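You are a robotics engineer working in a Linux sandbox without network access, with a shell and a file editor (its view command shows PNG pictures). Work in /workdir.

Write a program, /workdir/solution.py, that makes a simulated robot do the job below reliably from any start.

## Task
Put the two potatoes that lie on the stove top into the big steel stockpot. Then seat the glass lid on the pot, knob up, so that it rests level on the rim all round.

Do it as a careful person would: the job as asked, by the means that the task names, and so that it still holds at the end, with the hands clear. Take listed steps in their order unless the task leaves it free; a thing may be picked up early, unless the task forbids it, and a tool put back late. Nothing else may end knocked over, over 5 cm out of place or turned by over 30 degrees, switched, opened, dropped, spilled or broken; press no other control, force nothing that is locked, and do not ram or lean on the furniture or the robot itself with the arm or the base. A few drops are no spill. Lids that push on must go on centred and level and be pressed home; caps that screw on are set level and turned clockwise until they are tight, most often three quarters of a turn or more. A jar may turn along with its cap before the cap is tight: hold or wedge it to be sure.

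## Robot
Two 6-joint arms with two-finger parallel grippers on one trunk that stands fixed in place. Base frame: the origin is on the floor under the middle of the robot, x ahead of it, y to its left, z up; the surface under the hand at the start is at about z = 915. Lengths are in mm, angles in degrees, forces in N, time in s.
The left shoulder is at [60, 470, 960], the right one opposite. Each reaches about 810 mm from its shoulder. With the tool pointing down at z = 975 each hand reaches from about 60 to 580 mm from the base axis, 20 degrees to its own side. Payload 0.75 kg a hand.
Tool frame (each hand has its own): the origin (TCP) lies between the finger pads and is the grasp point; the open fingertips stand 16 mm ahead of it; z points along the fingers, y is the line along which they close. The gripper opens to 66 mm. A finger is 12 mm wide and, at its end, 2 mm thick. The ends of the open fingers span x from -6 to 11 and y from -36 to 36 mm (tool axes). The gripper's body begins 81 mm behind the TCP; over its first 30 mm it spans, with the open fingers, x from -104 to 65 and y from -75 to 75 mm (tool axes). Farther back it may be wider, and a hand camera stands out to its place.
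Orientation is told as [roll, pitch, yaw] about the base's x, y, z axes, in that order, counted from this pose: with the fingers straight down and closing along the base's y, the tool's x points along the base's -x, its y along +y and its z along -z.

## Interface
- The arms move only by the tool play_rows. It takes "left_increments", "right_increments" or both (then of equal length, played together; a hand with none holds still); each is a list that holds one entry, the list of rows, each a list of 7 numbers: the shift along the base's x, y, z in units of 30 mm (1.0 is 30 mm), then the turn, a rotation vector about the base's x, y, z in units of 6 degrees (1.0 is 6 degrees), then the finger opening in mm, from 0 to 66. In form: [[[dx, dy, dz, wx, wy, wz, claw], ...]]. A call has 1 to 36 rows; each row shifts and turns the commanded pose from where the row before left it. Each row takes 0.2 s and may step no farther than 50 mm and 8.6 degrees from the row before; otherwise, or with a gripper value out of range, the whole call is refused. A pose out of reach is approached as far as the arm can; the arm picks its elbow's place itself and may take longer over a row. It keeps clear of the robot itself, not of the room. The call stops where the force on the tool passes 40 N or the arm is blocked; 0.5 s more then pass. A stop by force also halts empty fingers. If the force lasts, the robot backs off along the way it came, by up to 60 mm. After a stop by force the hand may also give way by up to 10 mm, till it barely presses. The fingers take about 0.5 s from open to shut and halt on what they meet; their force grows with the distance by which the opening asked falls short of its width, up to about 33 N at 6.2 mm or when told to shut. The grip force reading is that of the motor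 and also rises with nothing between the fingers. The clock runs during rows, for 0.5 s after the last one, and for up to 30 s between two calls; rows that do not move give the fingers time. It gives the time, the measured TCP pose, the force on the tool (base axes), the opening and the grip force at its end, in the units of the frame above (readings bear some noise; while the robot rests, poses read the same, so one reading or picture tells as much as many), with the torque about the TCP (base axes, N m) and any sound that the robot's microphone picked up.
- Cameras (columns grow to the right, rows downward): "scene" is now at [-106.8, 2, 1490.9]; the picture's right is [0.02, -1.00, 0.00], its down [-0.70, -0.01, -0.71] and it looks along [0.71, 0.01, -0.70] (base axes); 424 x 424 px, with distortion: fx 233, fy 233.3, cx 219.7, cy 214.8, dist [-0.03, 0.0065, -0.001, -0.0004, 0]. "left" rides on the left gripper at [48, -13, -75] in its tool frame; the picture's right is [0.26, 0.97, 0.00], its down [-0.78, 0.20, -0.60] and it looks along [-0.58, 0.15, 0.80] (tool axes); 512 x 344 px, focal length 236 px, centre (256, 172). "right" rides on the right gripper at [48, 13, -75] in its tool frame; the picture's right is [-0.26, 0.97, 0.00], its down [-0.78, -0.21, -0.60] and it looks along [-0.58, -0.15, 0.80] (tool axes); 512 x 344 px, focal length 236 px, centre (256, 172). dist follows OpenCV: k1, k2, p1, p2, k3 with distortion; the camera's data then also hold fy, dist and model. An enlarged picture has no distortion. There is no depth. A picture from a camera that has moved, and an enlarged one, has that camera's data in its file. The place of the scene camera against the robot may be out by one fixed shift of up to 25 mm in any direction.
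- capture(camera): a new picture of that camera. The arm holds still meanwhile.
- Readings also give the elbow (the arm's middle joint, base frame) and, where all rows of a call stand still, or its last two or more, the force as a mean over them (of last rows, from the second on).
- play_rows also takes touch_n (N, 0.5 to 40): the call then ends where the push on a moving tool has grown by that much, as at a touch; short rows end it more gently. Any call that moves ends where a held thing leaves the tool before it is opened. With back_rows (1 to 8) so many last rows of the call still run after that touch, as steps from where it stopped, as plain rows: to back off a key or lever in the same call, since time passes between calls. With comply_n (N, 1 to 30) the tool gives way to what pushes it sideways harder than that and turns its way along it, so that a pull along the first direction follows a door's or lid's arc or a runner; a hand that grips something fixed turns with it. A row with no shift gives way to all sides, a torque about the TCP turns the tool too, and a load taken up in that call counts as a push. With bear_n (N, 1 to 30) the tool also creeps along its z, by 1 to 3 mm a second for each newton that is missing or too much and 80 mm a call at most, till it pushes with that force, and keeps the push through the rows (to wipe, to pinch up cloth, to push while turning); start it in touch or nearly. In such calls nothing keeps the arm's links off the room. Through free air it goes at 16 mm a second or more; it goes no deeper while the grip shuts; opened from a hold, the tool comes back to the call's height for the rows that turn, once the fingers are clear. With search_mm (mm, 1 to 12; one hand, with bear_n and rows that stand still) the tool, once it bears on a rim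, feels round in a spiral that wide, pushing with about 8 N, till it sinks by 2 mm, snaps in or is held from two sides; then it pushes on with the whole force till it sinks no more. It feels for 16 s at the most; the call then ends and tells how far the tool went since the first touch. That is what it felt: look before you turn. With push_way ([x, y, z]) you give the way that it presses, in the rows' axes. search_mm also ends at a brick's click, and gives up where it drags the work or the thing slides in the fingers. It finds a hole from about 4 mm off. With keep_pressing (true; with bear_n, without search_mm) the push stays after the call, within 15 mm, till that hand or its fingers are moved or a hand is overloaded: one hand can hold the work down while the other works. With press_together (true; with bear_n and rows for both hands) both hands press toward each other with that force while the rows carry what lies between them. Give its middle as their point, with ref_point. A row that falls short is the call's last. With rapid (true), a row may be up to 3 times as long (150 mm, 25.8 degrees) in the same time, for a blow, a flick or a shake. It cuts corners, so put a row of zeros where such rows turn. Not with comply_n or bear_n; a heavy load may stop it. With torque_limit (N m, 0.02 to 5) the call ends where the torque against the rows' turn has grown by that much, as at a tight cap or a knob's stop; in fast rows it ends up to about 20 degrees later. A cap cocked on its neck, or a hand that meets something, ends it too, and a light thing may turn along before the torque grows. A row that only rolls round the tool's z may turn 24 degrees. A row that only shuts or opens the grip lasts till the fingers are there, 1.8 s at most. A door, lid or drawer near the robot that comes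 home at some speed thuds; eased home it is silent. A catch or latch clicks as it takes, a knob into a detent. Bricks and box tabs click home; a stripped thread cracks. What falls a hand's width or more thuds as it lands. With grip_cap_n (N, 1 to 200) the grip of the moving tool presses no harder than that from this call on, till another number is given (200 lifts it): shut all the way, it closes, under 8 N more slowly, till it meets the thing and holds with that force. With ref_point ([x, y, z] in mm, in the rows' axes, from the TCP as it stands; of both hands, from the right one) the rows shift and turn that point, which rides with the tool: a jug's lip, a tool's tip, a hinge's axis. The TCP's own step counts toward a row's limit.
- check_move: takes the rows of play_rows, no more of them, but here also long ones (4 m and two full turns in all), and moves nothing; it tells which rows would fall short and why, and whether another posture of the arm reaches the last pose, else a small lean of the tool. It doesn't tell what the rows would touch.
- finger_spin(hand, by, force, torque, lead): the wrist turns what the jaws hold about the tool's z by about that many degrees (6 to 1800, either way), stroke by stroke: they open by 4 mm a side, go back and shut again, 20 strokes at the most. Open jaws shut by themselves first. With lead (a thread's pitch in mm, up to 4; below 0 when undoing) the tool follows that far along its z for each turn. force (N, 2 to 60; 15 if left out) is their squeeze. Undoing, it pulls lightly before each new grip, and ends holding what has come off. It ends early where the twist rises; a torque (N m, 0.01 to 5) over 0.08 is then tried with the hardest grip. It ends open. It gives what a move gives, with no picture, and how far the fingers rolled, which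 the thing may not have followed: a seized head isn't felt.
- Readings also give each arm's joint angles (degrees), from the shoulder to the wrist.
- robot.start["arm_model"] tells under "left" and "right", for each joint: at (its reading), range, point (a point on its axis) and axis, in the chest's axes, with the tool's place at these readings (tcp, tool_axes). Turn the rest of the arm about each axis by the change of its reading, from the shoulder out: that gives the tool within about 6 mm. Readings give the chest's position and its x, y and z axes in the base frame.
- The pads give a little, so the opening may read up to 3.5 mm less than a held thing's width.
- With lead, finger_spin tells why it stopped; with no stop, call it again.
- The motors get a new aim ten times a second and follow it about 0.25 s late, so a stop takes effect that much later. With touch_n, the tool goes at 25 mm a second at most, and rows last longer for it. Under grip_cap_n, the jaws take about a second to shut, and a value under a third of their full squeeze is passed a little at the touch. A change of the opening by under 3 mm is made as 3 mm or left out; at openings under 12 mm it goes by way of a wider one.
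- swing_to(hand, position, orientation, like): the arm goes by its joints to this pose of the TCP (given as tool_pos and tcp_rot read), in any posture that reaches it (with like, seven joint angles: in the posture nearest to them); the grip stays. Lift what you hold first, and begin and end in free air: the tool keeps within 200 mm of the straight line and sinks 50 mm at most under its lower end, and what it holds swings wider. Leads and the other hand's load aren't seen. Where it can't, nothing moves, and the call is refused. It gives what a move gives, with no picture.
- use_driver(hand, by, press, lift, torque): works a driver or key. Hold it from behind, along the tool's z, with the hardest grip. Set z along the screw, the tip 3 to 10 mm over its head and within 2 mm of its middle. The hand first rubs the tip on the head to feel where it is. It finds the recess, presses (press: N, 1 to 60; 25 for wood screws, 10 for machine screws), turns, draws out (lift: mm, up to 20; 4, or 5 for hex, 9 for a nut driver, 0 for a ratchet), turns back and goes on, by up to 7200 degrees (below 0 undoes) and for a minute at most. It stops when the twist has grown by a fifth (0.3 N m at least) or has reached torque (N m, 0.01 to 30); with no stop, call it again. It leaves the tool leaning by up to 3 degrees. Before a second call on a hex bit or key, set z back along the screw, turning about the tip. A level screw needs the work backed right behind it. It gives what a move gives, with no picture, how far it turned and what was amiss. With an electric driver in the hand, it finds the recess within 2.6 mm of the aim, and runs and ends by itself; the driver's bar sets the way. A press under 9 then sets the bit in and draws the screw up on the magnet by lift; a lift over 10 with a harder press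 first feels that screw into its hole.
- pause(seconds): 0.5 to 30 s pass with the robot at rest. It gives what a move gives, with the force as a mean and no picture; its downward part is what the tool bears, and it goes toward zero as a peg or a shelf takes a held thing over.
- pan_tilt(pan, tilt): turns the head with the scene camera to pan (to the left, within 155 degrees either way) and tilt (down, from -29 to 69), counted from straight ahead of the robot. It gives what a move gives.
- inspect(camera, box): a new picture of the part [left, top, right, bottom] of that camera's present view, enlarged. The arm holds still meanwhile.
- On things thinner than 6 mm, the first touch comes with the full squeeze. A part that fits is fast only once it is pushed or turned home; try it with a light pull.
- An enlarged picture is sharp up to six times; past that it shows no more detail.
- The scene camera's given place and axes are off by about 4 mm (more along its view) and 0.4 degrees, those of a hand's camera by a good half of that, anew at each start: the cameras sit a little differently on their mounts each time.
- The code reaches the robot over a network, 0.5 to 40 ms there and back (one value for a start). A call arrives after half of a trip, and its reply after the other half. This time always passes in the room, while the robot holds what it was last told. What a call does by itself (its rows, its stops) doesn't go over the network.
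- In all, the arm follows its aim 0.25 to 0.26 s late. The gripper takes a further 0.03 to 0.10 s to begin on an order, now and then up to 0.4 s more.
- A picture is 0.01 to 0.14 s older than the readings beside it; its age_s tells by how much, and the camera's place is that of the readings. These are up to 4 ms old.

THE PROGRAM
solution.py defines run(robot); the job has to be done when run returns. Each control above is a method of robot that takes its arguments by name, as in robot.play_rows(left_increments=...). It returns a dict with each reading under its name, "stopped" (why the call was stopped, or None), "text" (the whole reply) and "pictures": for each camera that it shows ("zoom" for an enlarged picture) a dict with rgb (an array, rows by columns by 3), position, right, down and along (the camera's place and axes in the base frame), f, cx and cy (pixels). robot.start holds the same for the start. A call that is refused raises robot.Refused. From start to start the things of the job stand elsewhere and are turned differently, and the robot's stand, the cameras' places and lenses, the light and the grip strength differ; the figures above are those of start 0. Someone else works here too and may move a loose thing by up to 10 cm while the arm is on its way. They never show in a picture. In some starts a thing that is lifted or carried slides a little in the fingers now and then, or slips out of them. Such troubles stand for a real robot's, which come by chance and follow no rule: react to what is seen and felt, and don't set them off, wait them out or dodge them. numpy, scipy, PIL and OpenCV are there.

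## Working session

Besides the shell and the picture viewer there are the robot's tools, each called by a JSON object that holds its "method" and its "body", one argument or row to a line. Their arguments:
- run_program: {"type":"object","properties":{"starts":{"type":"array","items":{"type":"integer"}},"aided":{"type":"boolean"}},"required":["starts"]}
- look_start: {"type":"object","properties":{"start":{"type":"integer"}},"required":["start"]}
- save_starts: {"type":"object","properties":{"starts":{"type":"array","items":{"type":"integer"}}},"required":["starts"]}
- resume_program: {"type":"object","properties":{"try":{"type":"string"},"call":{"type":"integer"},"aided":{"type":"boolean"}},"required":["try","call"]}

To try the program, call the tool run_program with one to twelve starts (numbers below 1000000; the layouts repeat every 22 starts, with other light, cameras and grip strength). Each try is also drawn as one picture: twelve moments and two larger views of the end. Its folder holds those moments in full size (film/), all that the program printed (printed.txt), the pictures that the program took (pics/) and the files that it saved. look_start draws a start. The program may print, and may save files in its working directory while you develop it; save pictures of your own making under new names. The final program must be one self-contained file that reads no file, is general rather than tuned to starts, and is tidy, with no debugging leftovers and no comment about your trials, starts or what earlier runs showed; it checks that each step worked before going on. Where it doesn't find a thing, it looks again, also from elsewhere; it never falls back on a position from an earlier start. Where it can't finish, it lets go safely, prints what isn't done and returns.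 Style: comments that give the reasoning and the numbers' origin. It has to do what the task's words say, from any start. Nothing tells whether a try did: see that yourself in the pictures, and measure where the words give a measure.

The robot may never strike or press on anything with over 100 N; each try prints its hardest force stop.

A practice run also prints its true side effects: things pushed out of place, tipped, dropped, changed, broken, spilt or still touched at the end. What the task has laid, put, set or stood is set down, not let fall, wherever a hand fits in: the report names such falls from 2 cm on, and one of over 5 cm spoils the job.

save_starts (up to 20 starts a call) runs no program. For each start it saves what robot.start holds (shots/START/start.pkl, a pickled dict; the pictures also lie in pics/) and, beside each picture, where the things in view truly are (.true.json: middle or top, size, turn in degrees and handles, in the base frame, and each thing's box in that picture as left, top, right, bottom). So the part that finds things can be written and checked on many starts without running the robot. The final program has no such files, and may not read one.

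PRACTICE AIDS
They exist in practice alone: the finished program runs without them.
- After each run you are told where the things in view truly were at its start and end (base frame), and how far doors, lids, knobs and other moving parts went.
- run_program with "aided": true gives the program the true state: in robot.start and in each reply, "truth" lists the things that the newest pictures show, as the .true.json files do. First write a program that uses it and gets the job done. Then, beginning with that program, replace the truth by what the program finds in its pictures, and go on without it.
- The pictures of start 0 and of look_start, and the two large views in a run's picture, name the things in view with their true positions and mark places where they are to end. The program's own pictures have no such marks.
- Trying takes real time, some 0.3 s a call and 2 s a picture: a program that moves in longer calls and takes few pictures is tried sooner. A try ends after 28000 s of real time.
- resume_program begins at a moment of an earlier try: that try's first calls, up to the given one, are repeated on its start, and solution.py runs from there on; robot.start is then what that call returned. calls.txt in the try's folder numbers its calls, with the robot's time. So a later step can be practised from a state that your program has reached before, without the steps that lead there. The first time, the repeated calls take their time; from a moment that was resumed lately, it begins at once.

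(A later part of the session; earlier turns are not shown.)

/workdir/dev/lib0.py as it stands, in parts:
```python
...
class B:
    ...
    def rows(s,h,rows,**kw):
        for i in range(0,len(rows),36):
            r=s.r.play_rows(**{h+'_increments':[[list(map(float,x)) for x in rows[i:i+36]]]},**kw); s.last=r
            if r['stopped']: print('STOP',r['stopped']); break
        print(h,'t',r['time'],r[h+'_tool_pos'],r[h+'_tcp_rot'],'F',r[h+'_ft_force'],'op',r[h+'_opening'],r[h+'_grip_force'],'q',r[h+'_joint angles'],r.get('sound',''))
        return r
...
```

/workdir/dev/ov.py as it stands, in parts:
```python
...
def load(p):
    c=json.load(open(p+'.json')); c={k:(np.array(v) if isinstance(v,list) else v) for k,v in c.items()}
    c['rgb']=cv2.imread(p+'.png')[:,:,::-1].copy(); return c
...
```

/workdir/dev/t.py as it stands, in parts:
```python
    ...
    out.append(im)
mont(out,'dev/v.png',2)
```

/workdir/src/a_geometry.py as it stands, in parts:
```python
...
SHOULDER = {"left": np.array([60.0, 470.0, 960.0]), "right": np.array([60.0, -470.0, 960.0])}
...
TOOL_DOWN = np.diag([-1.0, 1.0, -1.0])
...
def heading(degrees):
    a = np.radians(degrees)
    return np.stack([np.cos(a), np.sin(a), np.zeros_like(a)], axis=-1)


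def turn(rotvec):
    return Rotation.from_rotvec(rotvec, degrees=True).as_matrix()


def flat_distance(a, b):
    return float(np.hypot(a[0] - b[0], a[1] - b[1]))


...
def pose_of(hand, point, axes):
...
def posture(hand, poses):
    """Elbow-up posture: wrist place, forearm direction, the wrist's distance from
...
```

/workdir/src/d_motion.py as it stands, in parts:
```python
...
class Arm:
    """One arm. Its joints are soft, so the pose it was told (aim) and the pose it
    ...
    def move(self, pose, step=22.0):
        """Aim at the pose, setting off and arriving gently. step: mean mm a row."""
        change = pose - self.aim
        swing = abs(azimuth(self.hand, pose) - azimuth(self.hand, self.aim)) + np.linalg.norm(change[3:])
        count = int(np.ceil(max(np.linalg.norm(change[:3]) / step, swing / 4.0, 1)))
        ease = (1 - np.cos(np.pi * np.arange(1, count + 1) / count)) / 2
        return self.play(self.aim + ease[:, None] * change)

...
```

```bash
cd /workdir; cat > dev/rl.py <<'E'
import pickle,sys,glob,cv2,numpy as np
def loadlog(d):
    L=pickle.load(open(d+'/log.pkl','rb'))
    for it in L:
        if it['kind']=='pic':
            p=it['pic']; p['rgb']=cv2.imdecode(np.frombuffer(p.pop('png'),np.uint8),1)[:,:,::-1].copy()
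    return L
E
cat > dev/moves.py <<'E'
import sys; sys.path.insert(0,'dev')
from rl import *
exec(open('src/a_geometry.py').read())
np.set_printoptions(precision=1,suppress=True,linewidth=200)
L=pickle.load(open(sys.argv[1]+'/log.pkl','rb')); rng=[tuple(map(float,a.split('-'))) for a in sys.argv[2:]]
for it in L:
    if it['kind']!='play_rows': continue
    r=it['read']; t=r['time']
    if not any(a<=t<=b for a,b in rng): continue
    h=[k for k in it['kw'] if 'incr' in k][0].split('_')[0]; rows=np.array(it['kw'][h+'_increments'][0])
    p=pose_of(h,np.array(r[h+'_tool_pos']),Rotation.from_euler('xyz',r[h+'_tcp_rot'],degrees=True).as_matrix()@TOOL_DOWN)
    F=np.array(r[h+'_ft_force'])
    print(t,h[0],len(rows),rows[:,:3].sum(0)*30,'->',p,'span %.0f'%posture(h,p)[2],'|F| %.0f'%np.linalg.norm(F),'Fz',F[2],'q',r[h+'_joint angles'][1:4:2],'op',r[h+'_opening'],'STOP' if r['stopped'] else '')
E
python3 dev/moves.py runs/008_start3 24-44 76-84 126-140 180-190
```

```text
28.7 r 22 [315.  211.8 -18.1] -> [ 618.6  -17.  1086.6   60.     8.   -13.7] span 592 |F| 34 Fz -9.9 q [44.2, 35.9] op 51.7 
29.5 r 1 [ 2.5  1.2 13. ] -> [ 621.2  -15.  1099.7   60.4    8.   -13.8] span 598 |F| 35 Fz -11.1 q [46.8, 28.8] op 51.7 
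31.6 r 7 [ -1.9   0.4 -61. ] -> [ 621.5  -14.8 1023.9   54.4    8.2  -13.9] span 589 |F| 13 Fz 0.1 q [47.8, 38.0] op 51.7 
32.8 r 3 [ 0.3  0.6 27.8] -> [ 620.9  -15.6 1066.5   55.4    8.2  -13.6] span 600 |F| 35 Fz -9.7 q [49.5, 27.1] op 51.7 
33.7 r 2 [  0.9   1.4 -14.8] -> [ 623.9  -13.9 1043.6   54.6    7.9  -13.9] span 597 |F| 20 Fz 5.3 q [49.9, 30.4] op 51.7 
35.4 r 6 [ -0.5  -0.4 -59.6] -> [621.4 -15.9 996.3  50.6   7.8 -14.1] span 591 |F| 30 Fz -6.2 q [50.4, 36.4] op 51.7 
36.5 r 1 [1.  3.3 8.9] -> [ 623.1  -13.  1002.2   50.5    7.9  -13.7] span 596 |F| 37 Fz -7.7 q [52.4, 31.4] op 51.7 
37.2 r 1 [-0.7  0.4  3. ] -> [ 622.3  -12.5 1003.9   50.4    7.9  -13.8] span 597 |F| 35 Fz -8.8 q [52.4, 31.1] op 51.7 
38.9 r 6 [  0.3  -2.1 -58.5] -> [620.5 -12.4 959.3  46.9   8.  -14. ] span 594 |F| 12 Fz 9.4 q [54.6, 33.8] op 51.7 
39.7 r 1 [ 2.5  1.4 -0.5] -> [622.  -11.7 959.5  46.9   8.  -14. ] span 596 |F| 34 Fz -0.1 q [55.3, 32.3] op 51.7 
40.9 r 2 [0. 0. 0.] -> [622.  -11.5 953.7  45.9   8.1 -13.8] span 597 |F| 35 Fz -3.2 q [56.7, 30.3] op 65.6 
42.4 r 4 [-3.2 -2.9 47. ] -> [620.6 -12.9 965.2  48.2   8.2 -14.1] span 591 |F| 2 Fz 0.9 q [53.1, 36.0] op 65.6 STOP
78.4 r 19 [218.5 243.   -4.3] -> [ 631.   -61.  1097.9   53.8  -13.3   31. ] span 599 |F| 35 Fz -11.4 q [45.6, 28.2] op 55.1 
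79.1 r 1 [-1.8 -0.8  0.7] -> [ 631.2  -60.5 1095.1   53.6  -13.3   30.9] span 599 |F| 16 Fz 7.2 q [45.7, 28.4] op 55.1 
79.8 r 1 [-2.  -1.3  3.5] -> [ 631.   -60.2 1084.3   52.5  -13.4   31.1] span 598 |F| 30 Fz 7.0 q [45.8, 29.8] op 55.1 
80.6 r 1 [-1.8 -1.6 14.3] -> [ 626.6  -64.3 1117.8   54.2  -13.6   30.9] span 602 |F| 32 Fz -12.2 q [45.6, 24.4] op 55.1 
81.9 r 2 [  2.6   2.5 -19.2] -> [ 632.6  -59.8 1069.1   51.6  -13.6   31.1] span 596 |F| 23 Fz -6.6 q [46.3, 31.4] op 55.1 STOP
82.9 r 2 [  2.9   0.4 -18. ] -> [ 635.8  -60.5 1047.6   50.9  -14.2   30. ] span 593 |F| 18 Fz 6.0 q [46.5, 34.9] op 55.1 
83.6 r 1 [-0.3  1.1  3.5] -> [ 635.6  -60.4 1053.7   51.3  -14.3   29.9] span 594 |F| 35 Fz -10.6 q [46.4, 34.1] op 55.1 
126.8 l 7 [ -2.9   2.7 100.3] -> [ 522.7  215.9 1078.6   46.2    0.     0.1] span 462 |F| 14 Fz -13.5 q [5.1, 92.0] op 39.1 
127.7 l 2 [-1.9  1.3 29.9] -> [ 523.   215.9 1108.9   46.3    0.1    0.2] span 479 |F| 14 Fz -13.3 q [4.7, 86.7] op 39.1 
131.5 l 16 [  32.4 -226.9  -29.9] -> [ 552.    -7.8 1094.3   48.     0.     0.1] span 600 |F| 27 Fz -11.1 q [44.6, 26.7] op 39.1 
132.4 l 2 [-4.8  3.4 15.7] -> [ 547.8   -4.9 1111.9   48.4   -0.     0.1] span 603 |F| 29 Fz -13.6 q [45.0, 22.5] op 39.1 
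133.2 l 1 [ 0.4 -0.5 -1.1] -> [ 548.4   -5.2 1110.8   48.3   -0.     0.1] span 603 |F| 29 Fz -12.9 q [45.6, 21.5] op 39.1 
133.9 l 1 [-0.2 -0.2 -0. ] -> [ 549.5   -6.9 1100.5   47.4    0.1    0.2] span 603 |F| 17 Fz 4.4 q [46.1, 22.2] op 39.1 
134.6 l 1 [-3.4  3.5  8.5] -> [ 548.9   -6.6 1094.9   46.5    0.     0.1] span 603 |F| 26 Fz 1.9 q [46.2, 22.6] op 39.1 
135.4 l 1 [-0.7  1.5  2.7] -> [ 547.5   -4.8 1097.4   46.3    0.     0.1] span 603 |F| 14 Fz -12.7 q [46.0, 22.5] op 39.1 
136.5 l 3 [  3.5   4.6 -12.2] -> [ 548.    -5.1 1085.1   45.4   -0.1    0.5] span 601 |F| 32 Fz -12.4 q [45.2, 26.1] op 39.1 STOP
137.5 l 2 [1.  6.9 3.9] -> [ 550.3   -4.7 1078.8   49.4   -0.     0.6] span 586 |F| 33 Fz 11.4 q [39.2, 40.4] op 38.8 
138.7 l 3 [-1.3  6.5 10.2] -> [ 549.5    0.7 1083.8   49.3   -0.3    0.1] span 585 |F| 30 Fz 5.5 q [37.9, 41.7] op 38.8 
139.4 l 1 [-0.5  1.1  5.2] -> [ 548.2    3.3 1083.9   48.5   -0.4   -0. ] span 585 |F| 13 Fz -11.2 q [37.8, 41.5] op 38.8 
180.6 r 5 [ 51.3 -34.   -4.9] -> [ 596.   -47.2 1108.5   47.9   -1.1   -0.8] span 604 |F| 25 Fz -11.2 q [47.2, 18.7] op 40.8 
181.3 r 1 [-2.  -2.8  4.5] -> [ 596.3  -46.5 1098.7   46.8   -1.    -0.7] span 604 |F| 18 Fz 2.8 q [47.6, 19.5] op 40.8 
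182.1 r 1 [-2.3 -3.5 14.3] -> [ 592.2  -51.7 1115.5   47.    -1.    -0.6] span 606 |F| 7 Fz -5.7 q [49.0, 13.2] op 40.8 
183.5 r 4 [ -1.    2.  -18.5] -> [ 596.3  -49.  1090.4   46.6   -1.    -0.5] span 600 |F| 39 Fz 10.3 q [44.2, 27.5] op 40.8 
184.4 r 2 [-5.1 -0.7  6.6] -> [ 593.6  -49.1 1090.4   46.2   -1.1   -0.8] span 599 |F| 33 Fz 2.8 q [43.8, 28.1] op 40.8 
185.2 r 1 [-1.9 -0.3  5. ] -> [ 589.7  -50.  1099.2   46.1   -1.2   -1. ] span 600 |F| 17 Fz -12.7 q [43.5, 26.8] op 40.8 
185.9 r 1 [ 1.5  0.3 -2.2] -> [ 589.5  -50.4 1100.9   46.2   -1.2   -1. ] span 600 |F| 8 Fz -7.9 q [43.5, 26.5] op 40.8 
186.6 r 1 [ 1.7  0.7 -3.9] -> [ 591.3  -48.8 1098.5   46.6   -1.2   -0.9] span 600 |F| 29 Fz 7.8 q [43.6, 27.0] op 40.8 
187.8 r 1 [-0.1 -0.9 -1.5] -> [ 591.8  -48.6 1090.1   46.1   -1.1   -0.8] span 598 |F| 11 Fz 4.7 q [43.4, 28.8] op 40.8 STOP
188.7 r 1 [-2.  -3.  -1.1] -> [ 590.5  -49.9 1090.    49.3   -0.1    0.3] span 586 |F| 33 Fz 14.1 q [38.1, 40.2] op 40.8 
189.4 r 1 [-0.7 -1.7 -1. ] -> [ 590.   -50.9 1089.8   49.5   -0.     0.5] span 584 |F| 33 Fz 14.6 q [37.4, 41.6] op 40.8 
```

```bash
cd /workdir; cat > dev/jl.py <<'E'
import sys; sys.path.insert(0,'dev')
from rl import *
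exec(open('src/a_geometry.py').read())
np.set_printoptions(precision=2,suppress=True,linewidth=200)
def Rz(a): return turn([0,0,a])
def Ry(a): return turn([0,a,0])
def Rx(a): return turn([a,0,0])
def fk(h,q):
    s=-1 if h=='left' else 1
    A=Rz(s*q[0])@Ry(q[1]); el=SHOULDER[h]+A@[60,0,300]; B=A@Ry(q[3]-90); w=el+B@[300,0,0]
    C=B@Rx(s*q[4])@Ry(q[5])@Rx(s*q[6]); return w+C@[200,0,0], C@Ry(-90)@TOOL_DOWN
def ik(h,p,R,q0):
    def f(v):
        q=np.insert(v,2,0); a,b=fk(h,q); return np.r_[a-p,200*Rotation.from_matrix(b@R.T).as_rotvec(),1e-3*(v-np.delete(q0,2))]
    return np.insert(least_squares(f,np.delete(q0,2)).x,2,0)
L=pickle.load(open(sys.argv[1]+'/log.pkl','rb'))
def meas(r,h): return np.array(r[h+'_tool_pos']),Rotation.from_euler('xyz',r[h+'_tcp_rot'],degrees=True).as_matrix()@TOOL_DOWN
r0=L[0]['read']; cmd={h:meas(r0,h) for h in SHOULDER}; last={h:np.array(r0[h+'_joint angles']) for h in SHOULDER}; D=[]; E=[]
for it in L:
    if it['kind']!='play_rows': continue
    r=it['read']; h=[k for k in it['kw'] if 'incr' in k][0].split('_')[0]; rows=np.array(it['kw'][h+'_increments'][0])
    p,R=cmd[h]
    for row in rows: p=p+row[:3]*30; R=turn(row[3:6]*6)@R
    if r['stopped']: p,R=meas(r,h)
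    cmd[h]=p,R; q=np.array(r[h+'_joint angles']); a,b=fk(h,q); m=meas(r,h)
    E.append(np.r_[a-m[0],Rotation.from_matrix(b@m[1].T).as_rotvec(degrees=True)])
    qc=ik(h,p,R,q); rad=flat_distance(m[0],SHOULDER[h])
    if not r['stopped']: D.append(np.r_[r['time'],h=='left',r[h+'_opening'],rad,np.delete(qc-q,2),np.delete(q-last[h],2)])
    last[h]=q
E=np.array(E); print('fk err mean',E.mean(0),'sd',E.std(0))
D=np.array(D); W,H=520,300; im=np.full((2*H,3*W,3),255,np.uint8)
for j in range(6):
    x0,y0=j%3*W,j//3*H; sc=35
    for g in range(-4,5): cv2.line(im,(x0+20,y0+H//2-g*sc),(x0+W-5,y0+H//2-g*sc),(220,220,220) if g else (0,0,0)); cv2.putText(im,str(g),(x0,y0+H//2-g*sc),0,.4,(0,0,0))
    for d in D:
        c=(0,0,255) if d[10+j]>.15 else (255,0,0) if d[10+j]<-.15 else (150,150,150)
        u=(int(x0+20+(d[3]-150)/600*(W-30)),int(y0+H//2-np.clip(d[4+j],-4.2,4.2)*sc))
        cv2.circle(im,u,3,c,-1 if d[2]>60 else 1) if d[2]>45 else cv2.drawMarker(im,u,c,cv2.MARKER_TILTED_CROSS,6)
    cv2.putText(im,'joint %d lead vs radius 150..750'%j,(x0+40,y0+14),0,.5,(0,0,0))
cv2.imwrite('dev/v.png',im)
E
python3 dev/jl.py runs/008_start3
```

```text
fk err mean [ 0.37  0.13 -0.39 -0.02  0.02  0.02] sd [0.27 0.38 0.4  0.07 0.05 0.06]
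```

View /workdir/dev/v.png

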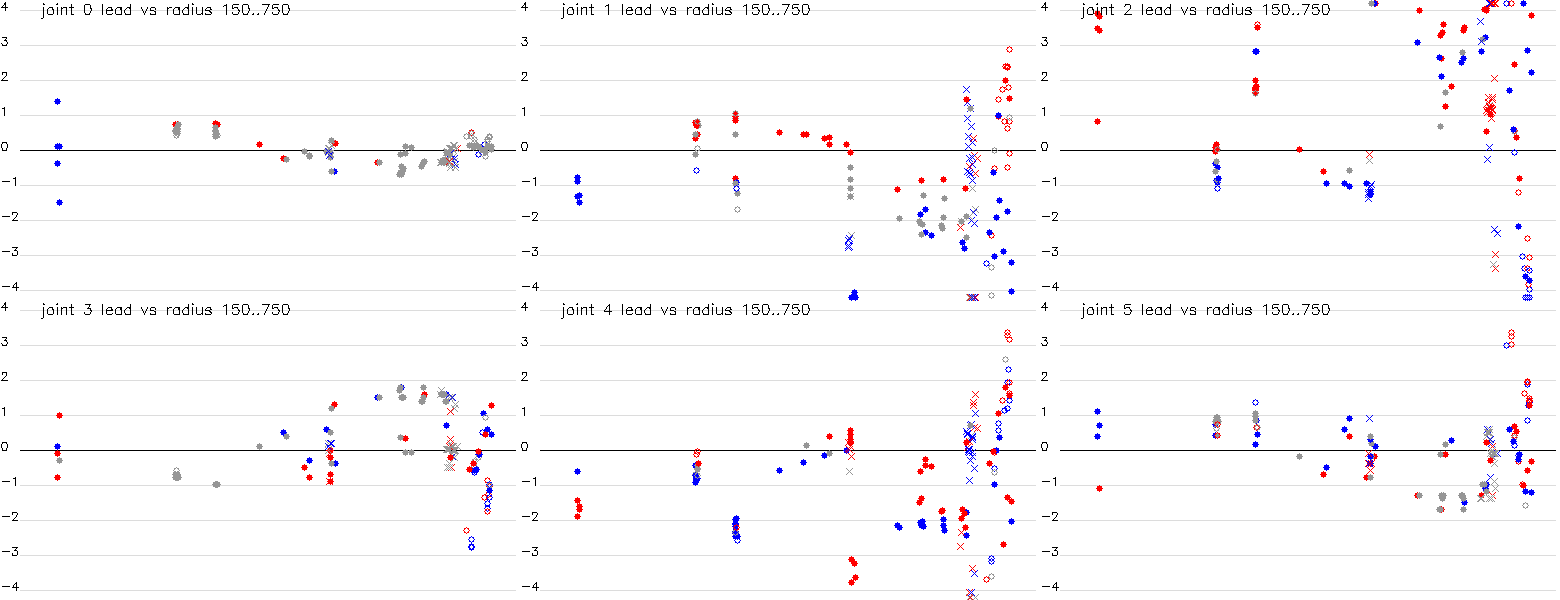

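```bash
cd /workdir; cat > dev/exp1.py <<'E'

def run(robot):
    R=Arm(robot,'right'); h='right'
    def P(span,z,lean=55,az=40):
        p=np.r_[SHOULDER[h]+heading(az)*400,lean,0,0]; p[2]=z
        while posture(h,p)[2]<span: p[:3]+=heading(az)*.25
        return p
    R.move(np.array([280,-300,1150,20,0,0.]))
    for s in(500,540,560,575,585,592,585,575,560,540,500):
        R.move(P(s,1130),step=6)
    R.move(P(575,1130),step=15)
    for z in(1110,1090,1110,1130,1131,1132,1133,1132,1131,1130,1129,1128):
        R.move(P(575,z),step=6)
    R.move(P(500,1130),step=20); R.move(P(590,1130),step=20); R.move(P(500,1130),step=20)
E
cat src/a_geometry.py src/c_plan.py src/d_motion.py dev/exp1.py dev/logtail.py > solution.py
cat >> dev/jl.py <<'E'
if len(sys.argv)>2:
    for d,it in zip(D,[i for i in L if i['kind']=='play_rows' and not i['read']['stopped']]):
        if d[0]<float(sys.argv[2]): F=np.array(it['read']['right_ft_force']); print('%5.1f r%4.0f'%(d[0],d[3]),'lead',d[4:10],'dq',d[10:16],'F %.0f'%np.linalg.norm(F))
E
```

```text
(no output)
```

{"method": "run_program", "body": {
  "starts": [1,2,4,6,7,9]
}}

```text
start 1: the program ran to its end; ended at 48 s after 29 calls; force stops 0; side effects: none; picture: runs/009_start1/film.png
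truly, at the start (base frame, mm): potato middle [590.0, -261.0, 936.0], turned -98.0 degrees; stockpot middle [593.0, -43.0, 978.0], turned -1.0 degrees; potato middle [377.0, -157.0, 939.0], turned -151.0 degrees; stockpot lid middle [458.0, 262.0, 940.0], turned 153.0 degrees; oven mitt middle [530.0, -465.0, 943.0]; vent fan button middle [587.0, -315.0, 1432.0], slid to -0.0 (shut 0.0, open 3.0); utensil unit top drawer middle [550.0, 579.0, 805.0], slid to 0.0 (shut 0.0, open 400.0)
truly, at the end (base frame, mm): potato middle [590.0, -261.0, 936.0], turned -98.0 degrees; stockpot middle [593.0, -43.0, 978.0], turned -1.0 degrees; potato middle [377.0, -157.0, 939.0], turned -151.0 degrees; stockpot lid middle [458.0, 262.0, 940.0], turned 153.0 degrees; oven knob middle [870.0, -92.0, 1112.0], turned to 0.0 degrees (shut 0.0, open 300.0); cooktop light button middle [587.0, -253.0, 1432.0], slid to -0.0 (shut 0.0, open 3.0); back right burner knob middle [870.0, -212.0, 1112.0], turned to 0.0 degrees (shut 0.0, open 270.0); oven mitt middle [530.0, -465.0, 943.0]; vent fan button middle [587.0, -315.0, 1432.0], slid to -0.0 (shut 0.0, open 3.0); front right burner knob middle [870.0, -312.0, 1112.0], turned to 0.0 degrees (shut 0.0, open 270.0); microwave start button middle [587.0, -253.0, 1497.0], slid to -0.0 (shut 0.0, open 3.0); utensil unit top drawer middle [550.0, 579.0, 805.0], slid to 0.0 (shut 0.0, open 400.0)
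truly, parts that move: vent fan button slides from 0 (shut) to 3 (open) mm: -0 at the start, -0 to -0 on the way, -0 at the end; utensil unit top drawer slides from 0 (shut) to 400 (open) mm: 0 at the start, 0 to 0 on the way, 0 at the end; cooktop light button slides from 0 (shut) to 3 (open) mm: -0 at the start, -0 to -0 on the way, -0 at the end; microwave start button slides from 0 (shut) to 3 (open) mm: -0 at the start, -0 to -0 on the way, -0 at the end; oven knob turns from 0 (shut) to 300 (open) degrees: 0 at the start, 0 to 0 on the way, 0 at the end; back right burner knob turns from 0 (shut) to 270 (open) degrees: 0 at the start, 0 to 0 on the way, 0 at the end; microwave stop button slides from 0 (shut) to 3 (open) mm: -0 at the start, -0 to -0 on the way, -0 at the end; front right burner knob turns from 0 (shut) to 270 (open) degrees: 0 at the start, 0 to 0 on the way, 0 at the end

start 2: the program ran to its end; ended at 47 s after 29 calls; force stops 0; side effects: none; picture: runs/009_start2/film.png
truly, at the start (base frame, mm): potato middle [542.0, -282.0, 936.0], turned 178.0 degrees; stockpot middle [461.0, -81.0, 978.0], turned 173.0 degrees; potato middle [337.0, -306.0, 939.0], turned 9.0 degrees; stockpot lid middle [518.0, 221.0, 940.0], turned -66.0 degrees; oven mitt middle [480.0, -515.0, 943.0]; vent fan button middle [537.0, -365.0, 1432.0], slid to -0.0 (shut 0.0, open 3.0); cooktop light button middle [537.0, -303.0, 1432.0], slid to -0.0 (shut 0.0, open 3.0); utensil unit top drawer middle [500.0, 529.0, 805.0], slid to 0.0 (shut 0.0, open 400.0); microwave stop button middle [537.0, -365.0, 1497.0], slid to -0.0 (shut 0.0, open 3.0); microwave start button middle [537.0, -303.0, 1497.0], slid to -0.0 (shut 0.0, open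 3.0)
truly, at the end (base frame, mm): potato middle [542.0, -282.0, 936.0], turned 178.0 degrees; stockpot middle [461.0, -81.0, 978.0], turned 173.0 degrees; potato middle [337.0, -306.0, 939.0], turned 9.0 degrees; stockpot lid middle [518.0, 221.0, 940.0], turned -66.0 degrees; oven knob middle [820.0, -142.0, 1112.0], turned to 0.0 degrees (shut 0.0, open 300.0); back right burner knob middle [820.0, -262.0, 1112.0], turned to 0.0 degrees (shut 0.0, open 270.0); cooktop light button middle [537.0, -303.0, 1432.0], slid to -0.0 (shut 0.0, open 3.0); front right burner knob middle [820.0, -362.0, 1112.0], turned to 0.0 degrees (shut 0.0, open 270.0); utensil unit top drawer middle [500.0, 529.0, 805.0], slid to 0.0 (shut 0.0, open 400.0); microwave turntable middle [750.0, 38.0, 1416.0], turned to 0.0 degrees (shut 0.0, open 360.0); vent fan button middle [537.0, -365.0, 1432.0], slid to -0.0 (shut 0.0, open 3.0); back left burner knob middle [820.0, 168.0, 1112.0], turned to 0.0 degrees (shut 0.0, open 270.0); microwave start button middle [537.0, -303.0, 1497.0], slid to -0.0 (shut 0.0, open 3.0); oven mitt middle [480.0, -515.0, 943.0]; microwave door middle [556.0, 44.0, 1534.0], turned to 0.0 degrees (shut 0.0, open 88.0)
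truly, parts that move: vent fan button slides from 0 (shut) to 3 (open) mm: -0 at the start, -0 to -0 on the way, -0 at the end; cooktop light button slides from 0 (shut) to 3 (open) mm: -0 at the start, -0 to -0 on the way, -0 at the end; utensil unit top drawer slides from 0 (shut) to 400 (open) mm: 0 at the start, 0 to 0 on the way, 0 at the end; microwave stop button slides from 0 (shut) to 3 (open) mm: -0 at the start, -0 to -0 on the way, -0 at the end; microwave start button slides from 0 (shut) to 3 (open) mm: -0 at the start, -0 to -0 on the way, -0 at the end; oven knob turns from 0 (shut) to 300 (open) degrees: 0 at the start, 0 to 0 on the way, 0 at the end; back right burner knob turns from 0 (shut) to 270 (open) degrees: 0 at the start, 0 to 0 on the way, 0 at the end; front right burner knob turns from 0 (shut) to 270 (open) degrees: 0 at the start, 0 to 0 on the way, 0 at the end

start 4: the program ran to its end; ended at 48 s after 29 calls; force stops 0; side effects: none; picture: runs/009_start4/film.png
truly, at the start (base frame, mm): potato middle [538.0, -393.0, 936.0], turned -122.0 degrees; stockpot middle [371.0, -130.0, 978.0], turned 90.0 degrees; potato middle [336.0, -381.0, 939.0], turned 81.0 degrees; stockpot lid middle [422.0, 167.0, 940.0], turned -166.0 degrees; cooktop light button middle [537.0, -353.0, 1432.0], slid to -0.0 (shut 0.0, open 3.0); utensil unit top drawer middle [500.0, 479.0, 805.0], slid to 0.0 (shut 0.0, open 400.0)
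truly, at the end (base frame, mm): potato middle [538.0, -393.0, 936.0], turned -122.0 degrees; stockpot middle [371.0, -130.0, 978.0], turned 90.0 degrees; potato middle [336.0, -381.0, 939.0], turned 81.0 degrees; stockpot lid middle [422.0, 167.0, 940.0], turned -166.0 degrees; back right burner knob middle [820.0, -312.0, 1112.0], turned to 0.0 degrees (shut 0.0, open 270.0); back left burner knob middle [820.0, 118.0, 1112.0], turned to 0.0 degrees (shut 0.0, open 270.0); microwave turntable middle [750.0, -12.0, 1416.0], turned to 0.0 degrees (shut 0.0, open 360.0); utensil unit top drawer middle [500.0, 479.0, 805.0], slid to 0.0 (shut 0.0, open 400.0); cooktop light button middle [537.0, -353.0, 1432.0], slid to -0.0 (shut 0.0, open 3.0); microwave door middle [556.0, -6.0, 1534.0], turned to 0.0 degrees (shut 0.0, open 88.0); front right burner knob middle [820.0, -412.0, 1112.0], turned to 0.0 degrees (shut 0.0, open 270.0); front left burner knob middle [820.0, 218.0, 1112.0], turned to 0.0 degrees (shut 0.0, open 270.0); vent fan button middle [537.0, -415.0, 1432.0], slid to -0.0 (shut 0.0, open 3.0)
truly, parts that move: cooktop light button slides from 0 (shut) to 3 (open) mm: -0 at the start, -0 to -0 on the way, -0 at the end; utensil unit top drawer slides from 0 (shut) to 400 (open) mm: 0 at the start, 0 to 0 on the way, 0 at the end; oven knob turns from 0 (shut) to 300 (open) degrees: 0 at the start, 0 to 0 on the way, 0 at the end; back right burner knob turns from 0 (shut) to 270 (open) degrees: 0 at the start, 0 to 0 on the way, 0 at the end; microwave turntable turns from 0 (shut) to 360 (open) degrees: 0 at the start, 0 to 0 on the way, 0 at the end; microwave door turns from 0 (shut) to 88 (open) degrees: 0 at the start, 0 to 0 on the way, 0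 at the end; back left burner knob turns from 0 (shut) to 270 (open) degrees: 0 at the start, 0 to 0 on the way, 0 at the end; front right burner knob turns from 0 (shut) to 270 (open) degrees: 0 at the start, 0 to 0 on the way, 0 at the end

start 6: the program ran to its end; ended at 47 s after 29 calls; force stops 0; side effects: none; picture: runs/009_start6/film.png
truly, at the start (base frame, mm): potato middle [660.0, -302.0, 936.0], turned 47.0 degrees; stockpot middle [569.0, -30.0, 978.0], turned 90.0 degrees; potato middle [485.0, -268.0, 939.0], turned 150.0 degrees; stockpot lid middle [570.0, 266.0, 940.0], turned 104.0 degrees; oven mitt middle [630.0, -465.0, 943.0]
truly, at the end (base frame, mm): potato middle [660.0, -302.0, 936.0], turned 47.0 degrees; stockpot middle [569.0, -30.0, 978.0], turned 90.0 degrees; potato middle [485.0, -268.0, 939.0], turned 150.0 degrees; stockpot lid middle [570.0, 266.0, 940.0], turned 104.0 degrees; cooktop light button middle [687.0, -253.0, 1432.0], slid to -0.0 (shut 0.0, open 3.0); oven mitt middle [630.0, -465.0, 943.0]; vent fan button middle [687.0, -315.0, 1432.0], slid to -0.0 (shut 0.0, open 3.0)
truly, parts that move: cooktop light button slides from 0 (shut) to 3 (open) mm: -0 at the start, -0 to -0 on the way, -0 at the end; vent fan button slides from 0 (shut) to 3 (open) mm: -0 at the start, -0 to -0 on the way, -0 at the end; microwave start button slides from 0 (shut) to 3 (open) mm: -0 at the start, -0 to -0 on the way, -0 at the end; oven knob turns from 0 (shut) to 300 (open) degrees: 0 at the start, 0 to 0 on the way, 0 at the end; back right burner knob turns from 0 (shut) to 270 (open) degrees: 0 at the start, 0 to 0 on the way, 0 at the end; microwave turntable turns from 0 (shut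) to 360 (open) degrees: 0 at the start, 0 to 0 on the way, 0 at the end

start 7: the program ran to its end; ended at 48 s after 29 calls; force stops 0; side effects: none; picture: runs/009_start7/film.png
truly, at the start (base frame, mm): potato middle [534.0, -281.0, 936.0], turned 48.0 degrees; stockpot middle [501.0, -54.0, 978.0], turned 171.0 degrees; potato middle [413.0, -285.0, 939.0], turned 164.0 degrees; stockpot lid middle [517.0, 267.0, 940.0], turned 52.0 degrees; oven mitt middle [530.0, -465.0, 943.0]; vent fan button middle [587.0, -315.0, 1432.0], slid to -0.0 (shut 0.0, open 3.0); utensil unit top drawer middle [550.0, 579.0, 805.0], slid to 0.0 (shut 0.0, open 400.0)
truly, at the end (base frame, mm): potato middle [534.0, -281.0, 936.0], turned 48.0 degrees; stockpot middle [501.0, -54.0, 978.0], turned 171.0 degrees; potato middle [413.0, -285.0, 939.0], turned 164.0 degrees; stockpot lid middle [517.0, 267.0, 940.0], turned 52.0 degrees; oven knob middle [870.0, -92.0, 1112.0], turned to 0.0 degrees (shut 0.0, open 300.0); cooktop light button middle [587.0, -253.0, 1432.0], slid to -0.0 (shut 0.0, open 3.0); back right burner knob middle [870.0, -212.0, 1112.0], turned to 0.0 degrees (shut 0.0, open 270.0); oven mitt middle [530.0, -465.0, 943.0]; vent fan button middle [587.0, -315.0, 1432.0], slid to -0.0 (shut 0.0, open 3.0); front right burner knob middle [870.0, -312.0, 1112.0], turned to 0.0 degrees (shut 0.0, open 270.0); microwave start button middle [587.0, -253.0, 1497.0], slid to -0.0 (shut 0.0, open 3.0); utensil unit top drawer middle [550.0, 579.0, 805.0], slid to 0.0 (shut 0.0, open 400.0)
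truly, parts that move: vent fan button slides from 0 (shut) to 3 (open) mm: -0 at the start, -0 to -0 on the way, -0 at the end; utensil unit top drawer slides from 0 (shut) to 400 (open) mm: 0 at the start, 0 to 0 on the way, 0 at the end; cooktop light button slides from 0 (shut) to 3 (open) mm: -0 at the start, -0 to -0 on the way, -0 at the end; oven knob turns from 0 (shut) to 300 (open) degrees: 0 at the start, 0 to 0 on the way, 0 at the end; microwave start button slides from 0 (shut) to 3 (open) mm: -0 at the start, -0 to -0 on the way, -0 at the end; back right burner knob turns from 0 (shut) to 270 (open) degrees: 0 at the start, 0 to 0 on the way, 0 at the end; microwave stop button slides from 0 (shut) to 3 (open) mm: -0 at the start, -0 to -0 on the way, -0 at the end; front right burner knob turns from 0 (shut) to 270 (open) degrees: 0 at the start, 0 to 0 on the way, 0 at the end

start 9: the program ran to its end; ended at 48 s after 29 calls; force stops 0; side effects: none; picture: runs/009_start9/film.png
truly, at the start (base frame, mm): potato middle [477.0, -351.0, 936.0], turned 114.0 degrees; stockpot middle [465.0, -73.0, 978.0], turned -179.0 degrees; potato middle [328.0, -283.0, 939.0], turned -166.0 degrees; stockpot lid middle [412.0, 224.0, 940.0], turned 171.0 degrees; oven mitt middle [480.0, -515.0, 943.0]; utensil unit top drawer middle [500.0, 529.0, 805.0], slid to 0.0 (shut 0.0, open 400.0)
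truly, at the end (base frame, mm): potato middle [477.0, -351.0, 936.0], turned 114.0 degrees; stockpot middle [465.0, -73.0, 978.0], turned -179.0 degrees; potato middle [328.0, -283.0, 939.0], turned -166.0 degrees; stockpot lid middle [412.0, 224.0, 940.0], turned 171.0 degrees; oven knob middle [820.0, -142.0, 1112.0], turned to 0.0 degrees (shut 0.0, open 300.0); back right burner knob middle [820.0, -262.0, 1112.0], turned to 0.0 degrees (shut 0.0, open 270.0); front right burner knob middle [820.0, -362.0, 1112.0], turned to 0.0 degrees (shut 0.0, open 270.0); utensil unit top drawer middle [500.0, 529.0, 805.0], slid to 0.0 (shut 0.0, open 400.0); back left burner knob middle [820.0, 168.0, 1112.0], turned to 0.0 degrees (shut 0.0, open 270.0); oven mitt middle [480.0, -515.0, 943.0]
truly, parts that move: utensil unit top drawer slides from 0 (shut) to 400 (open) mm: 0 at the start, 0 to 0 on the way, 0 at the end; oven knob turns from 0 (shut) to 300 (open) degrees: 0 at the start, 0 to 0 on the way, 0 at the end; back right burner knob turns from 0 (shut) to 270 (open) degrees: 0 at the start, 0 to 0 on the way, 0 at the end; front right burner knob turns from 0 (shut) to 270 (open) degrees: 0 at the start, 0 to 0 on the way, 0 at the end; back left burner knob turns from 0 (shut) to 270 (open) degrees: 0 at the start, 0 to 0 on the way, 0 at the end; microwave door turns from 0 (shut) to 88 (open) degrees: 0 at the start, 0 to 0 on the way, 0 at the end; front left burner knob turns from 0 (shut) to 270 (open) degrees: 0 at the start, 0 to 0 on the way, 0 at the end
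```

```bash
cd /workdir; ls runs; python3 dev/jl.py $(ls -d runs/*start1 | tail -1) 100; for s in 2 4 6 7 9; do python3 dev/jl.py $(ls -d runs/*start$s | tail -1) 100 | sed -n '7p;8p;11p' ; echo; done
```

```text
002_start1
004_start0
005_start0
006_start0
007_start0
008_start3
009_start1
009_start2
009_start4
009_start6
009_start7
009_start9
fk err mean [ 0.46  0.39 -0.36 -0.05  0.    0.02] sd [0.24 0.27 0.4  0.04 0.05 0.04]
  3.6 r 281 lead [-0.11 -0.85  0.42  0.1  -0.17 -0.2 ] dq [ 37.9  -6.1   9.2  -0.1 -22.8   0.1] F 13
 11.3 r 518 lead [-0.02  0.13 -0.79 -0.1  -0.09  0.2 ] dq [  2.   27.4 -12.8   0.2 -43.1  -0.4] F 14
 14.7 r 572 lead [-0.   -0.   -0.74 -0.1  -0.26  0.2 ] dq [ 0.2  8.  -6.3  0.  -7.8  0. ] F 17
 16.9 r 621 lead [ 0.1  -0.01 -1.06 -0.1   0.36  0.3 ] dq [ -0.1  10.2 -14.5   0.    4.   -0.1] F 23
 18.2 r 645 lead [ 0.1  -0.04 -0.96 -0.1   0.3   0.3 ] dq [ 0.   5.8 -9.2  0.   3.4  0. ] F 25
 19.5 r 662 lead [ 0.1   0.04 -1.27 -0.1   0.63  0.3 ] dq [ 0.   4.8 -7.8  0.   2.9  0. ] F 28
 20.5 r 674 lead [ 0.1   0.16 -1.36 -0.1   0.6   0.3 ] dq [ 0.   3.7 -6.5  0.   2.8  0. ] F 31
 21.5 r 683 lead [ 0.1  -0.09 -0.96 -0.1   0.45  0.3 ] dq [ 0.   3.4 -6.   0.   2.6  0. ] F 32
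 22.5 r 682 lead [ 0.1  -3.04  0.14  0.   -0.3   0.2 ] dq [ 0.  -0.2  4.5 -0.1 -1.7  0.1] F 37
 23.5 r 671 lead [ 0.1  -3.06  0.33  0.   -0.27  0.1 ] dq [ 0.  -3.8  6.4  0.  -2.8  0.1] F 34
 24.7 r 653 lead [ 0.   -2.74  0.04  0.1  -0.1   0.  ] dq [ 0.1 -5.2  8.4 -0.1 -3.4  0.1] F 30
 26.1 r 629 lead [ 0.   -2.71  0.34  0.2  -0.34 -0.1 ] dq [ 0.  -5.8  8.8 -0.1 -3.1  0.1] F 27
 28.3 r 581 lead [-0.1  -2.4   0.26  0.2  -0.26  0.  ] dq [  0.1 -10.5  14.9   0.   -4.7  -0.1] F 22
 30.1 r 663 lead [-0.    0.04 -1.27 -0.2   0.73  0.3 ] dq [ -0.1  18.4 -30.5   0.4  10.2  -0.3] F 29
 31.5 r 673 lead [-0.    0.05 -1.03 -0.1   0.09  0.2 ] dq [ 0.   2.3 -0.3 -0.1 -1.6  0.1] F 23
 32.9 r 682 lead [-0.    0.13 -0.96 -0.1   0.23  0.2 ] dq [ 0.   2.1  0.   0.  -2.4  0. ] F 13
 34.3 r 679 lead [-0.   -2.05 -1.03 -0.1   0.69  0.2 ] dq [0.  0.  0.  0.  1.8 0. ] F 10
 35.8 r 670 lead [-0.   -2.56 -0.87 -0.1   0.73  0.2 ] dq [ 0.  -1.8 -0.1  0.   2.2  0. ] F 13
 36.6 r 670 lead [-0.   -2.65 -0.9  -0.1   0.76  0.2 ] dq [0.  0.  0.  0.  0.1 0. ] F 13
 37.4 r 670 lead [-0.   -2.62 -0.71 -0.1   0.73  0.2 ] dq [ 0.  -0.2 -0.1  0.   0.1  0. ] F 19
 38.2 r 669 lead [-0.   -2.61 -0.85 -0.1   0.57  0.2 ] dq [ 0.  -0.1  0.1  0.   0.3  0. ] F 9
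 39.0 r 668 lead [-0.   -2.52 -0.71 -0.1   0.43  0.2 ] dq [ 0.   0.  -0.1  0.   0.   0. ] F 18
 39.8 r 668 lead [-0.   -2.35 -0.8  -0.1   0.36  0.2 ] dq [0. 0. 0. 0. 0. 0.] F 14
 40.6 r 668 lead [-0.   -2.26 -0.77 -0.1   0.23  0.2 ] dq [0. 0. 0. 0. 0. 0.] F 6
 41.5 r 669 lead [-0.   -2.07 -0.73 -0.1   0.2   0.2 ] dq [ 0.  -0.1  0.   0.  -0.1  0. ] F 22
 42.3 r 669 lead [-0.   -1.9  -0.83 -0.1   0.12  0.2 ] dq [0. 0. 0. 0. 0. 0.] F 19
 43.9 r 581 lead [-0.1  -2.4   0.16  0.1  -0.06 -0.1 ] dq [  0.1 -20.6  31.1  -0.2 -10.8   0.3] F 21
 45.9 r 680 lead [-0.    0.16 -1.36 -0.2   0.8   0.2 ] dq [ -0.1  24.3 -41.    0.3  14.8  -0.3] F 21
 47.6 r 581 lead [-0.1  -2.4  -0.04 -0.    0.04  0.  ] dq [  0.1 -24.3  41.2  -0.2 -14.9   0.2] F 22
 19.5 r 662 lead [ 0.    0.14 -1.47  0.1   0.63  0.1 ] dq [ 0.   4.8 -7.8  0.1  3.1 -0.1] F 27
 20.5 r 674 lead [ 0.    0.36 -1.76  0.1   0.7   0.1 ] dq [ 0.   3.6 -6.3  0.   2.7  0. ] F 28
 23.5 r 670 lead [ 0.   -2.66 -0.07  0.1  -0.07  0.1 ] dq [ 0.  -3.8  6.6  0.  -2.8  0. ] F 31

 19.8 r 660 lead [ 0.5   0.74 -2.17 -1.6   0.83  1.6 ] dq [ 0.   4.6 -7.7 -0.2  3.   0.3] F 32
 20.8 r 672 lead [ 0.5   0.86 -2.66 -1.6   1.1   1.6 ] dq [ 0.   3.7 -6.1  0.   2.5  0. ] F 34
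 23.9 r 668 lead [ 0.5  -2.06 -0.77 -1.5   0.23  1.5 ] dq [ 0.  -4.   6.7 -0.1 -2.7  0. ] F 36

 19.5 r 663 lead [ 0.1   0.04 -1.17  0.1   0.63  0.1 ] dq [ 0.   4.9 -8.  -0.1  3.1  0. ] F 31
 20.5 r 674 lead [ 0.    0.16 -1.46  0.1   0.7   0.1 ] dq [ 0.1  3.7 -6.3  0.   2.7  0. ] F 32
 23.5 r 670 lead [ 0.   -2.76 -0.07  0.2   0.13  0.  ] dq [ 0.  -3.8  6.4 -0.1 -2.7  0.1] F 35

 19.5 r 662 lead [-0.1   0.04 -1.27  0.3   0.53 -0.1 ] dq [ 0.   4.9 -8.   0.   3.2 -0.1] F 29
 20.5 r 674 lead [-0.1   0.16 -1.56  0.2   0.7  -0.1 ] dq [ 0.   3.7 -6.3  0.1  2.6  0. ] F 32
 23.6 r 670 lead [-0.1  -2.76  0.03  0.2  -0.17  0.  ] dq [ 0.  -3.9  6.5  0.  -2.7  0. ] F 35

 19.6 r 663 lead [ 0.    0.14 -1.77  0.2   0.93 -0.2 ] dq [ 0.   4.7 -7.7  0.1  3.1 -0.1] F 30
 20.6 r 675 lead [ 0.1   0.06 -1.56  0.2   0.9  -0.2 ] dq [-0.1  3.9 -6.8  0.   2.8  0. ] F 32
 23.7 r 670 lead [ 0.   -2.56 -0.17  0.3   0.23 -0.3 ] dq [ 0.  -3.9  6.5  0.  -2.7  0. ] F 34
```

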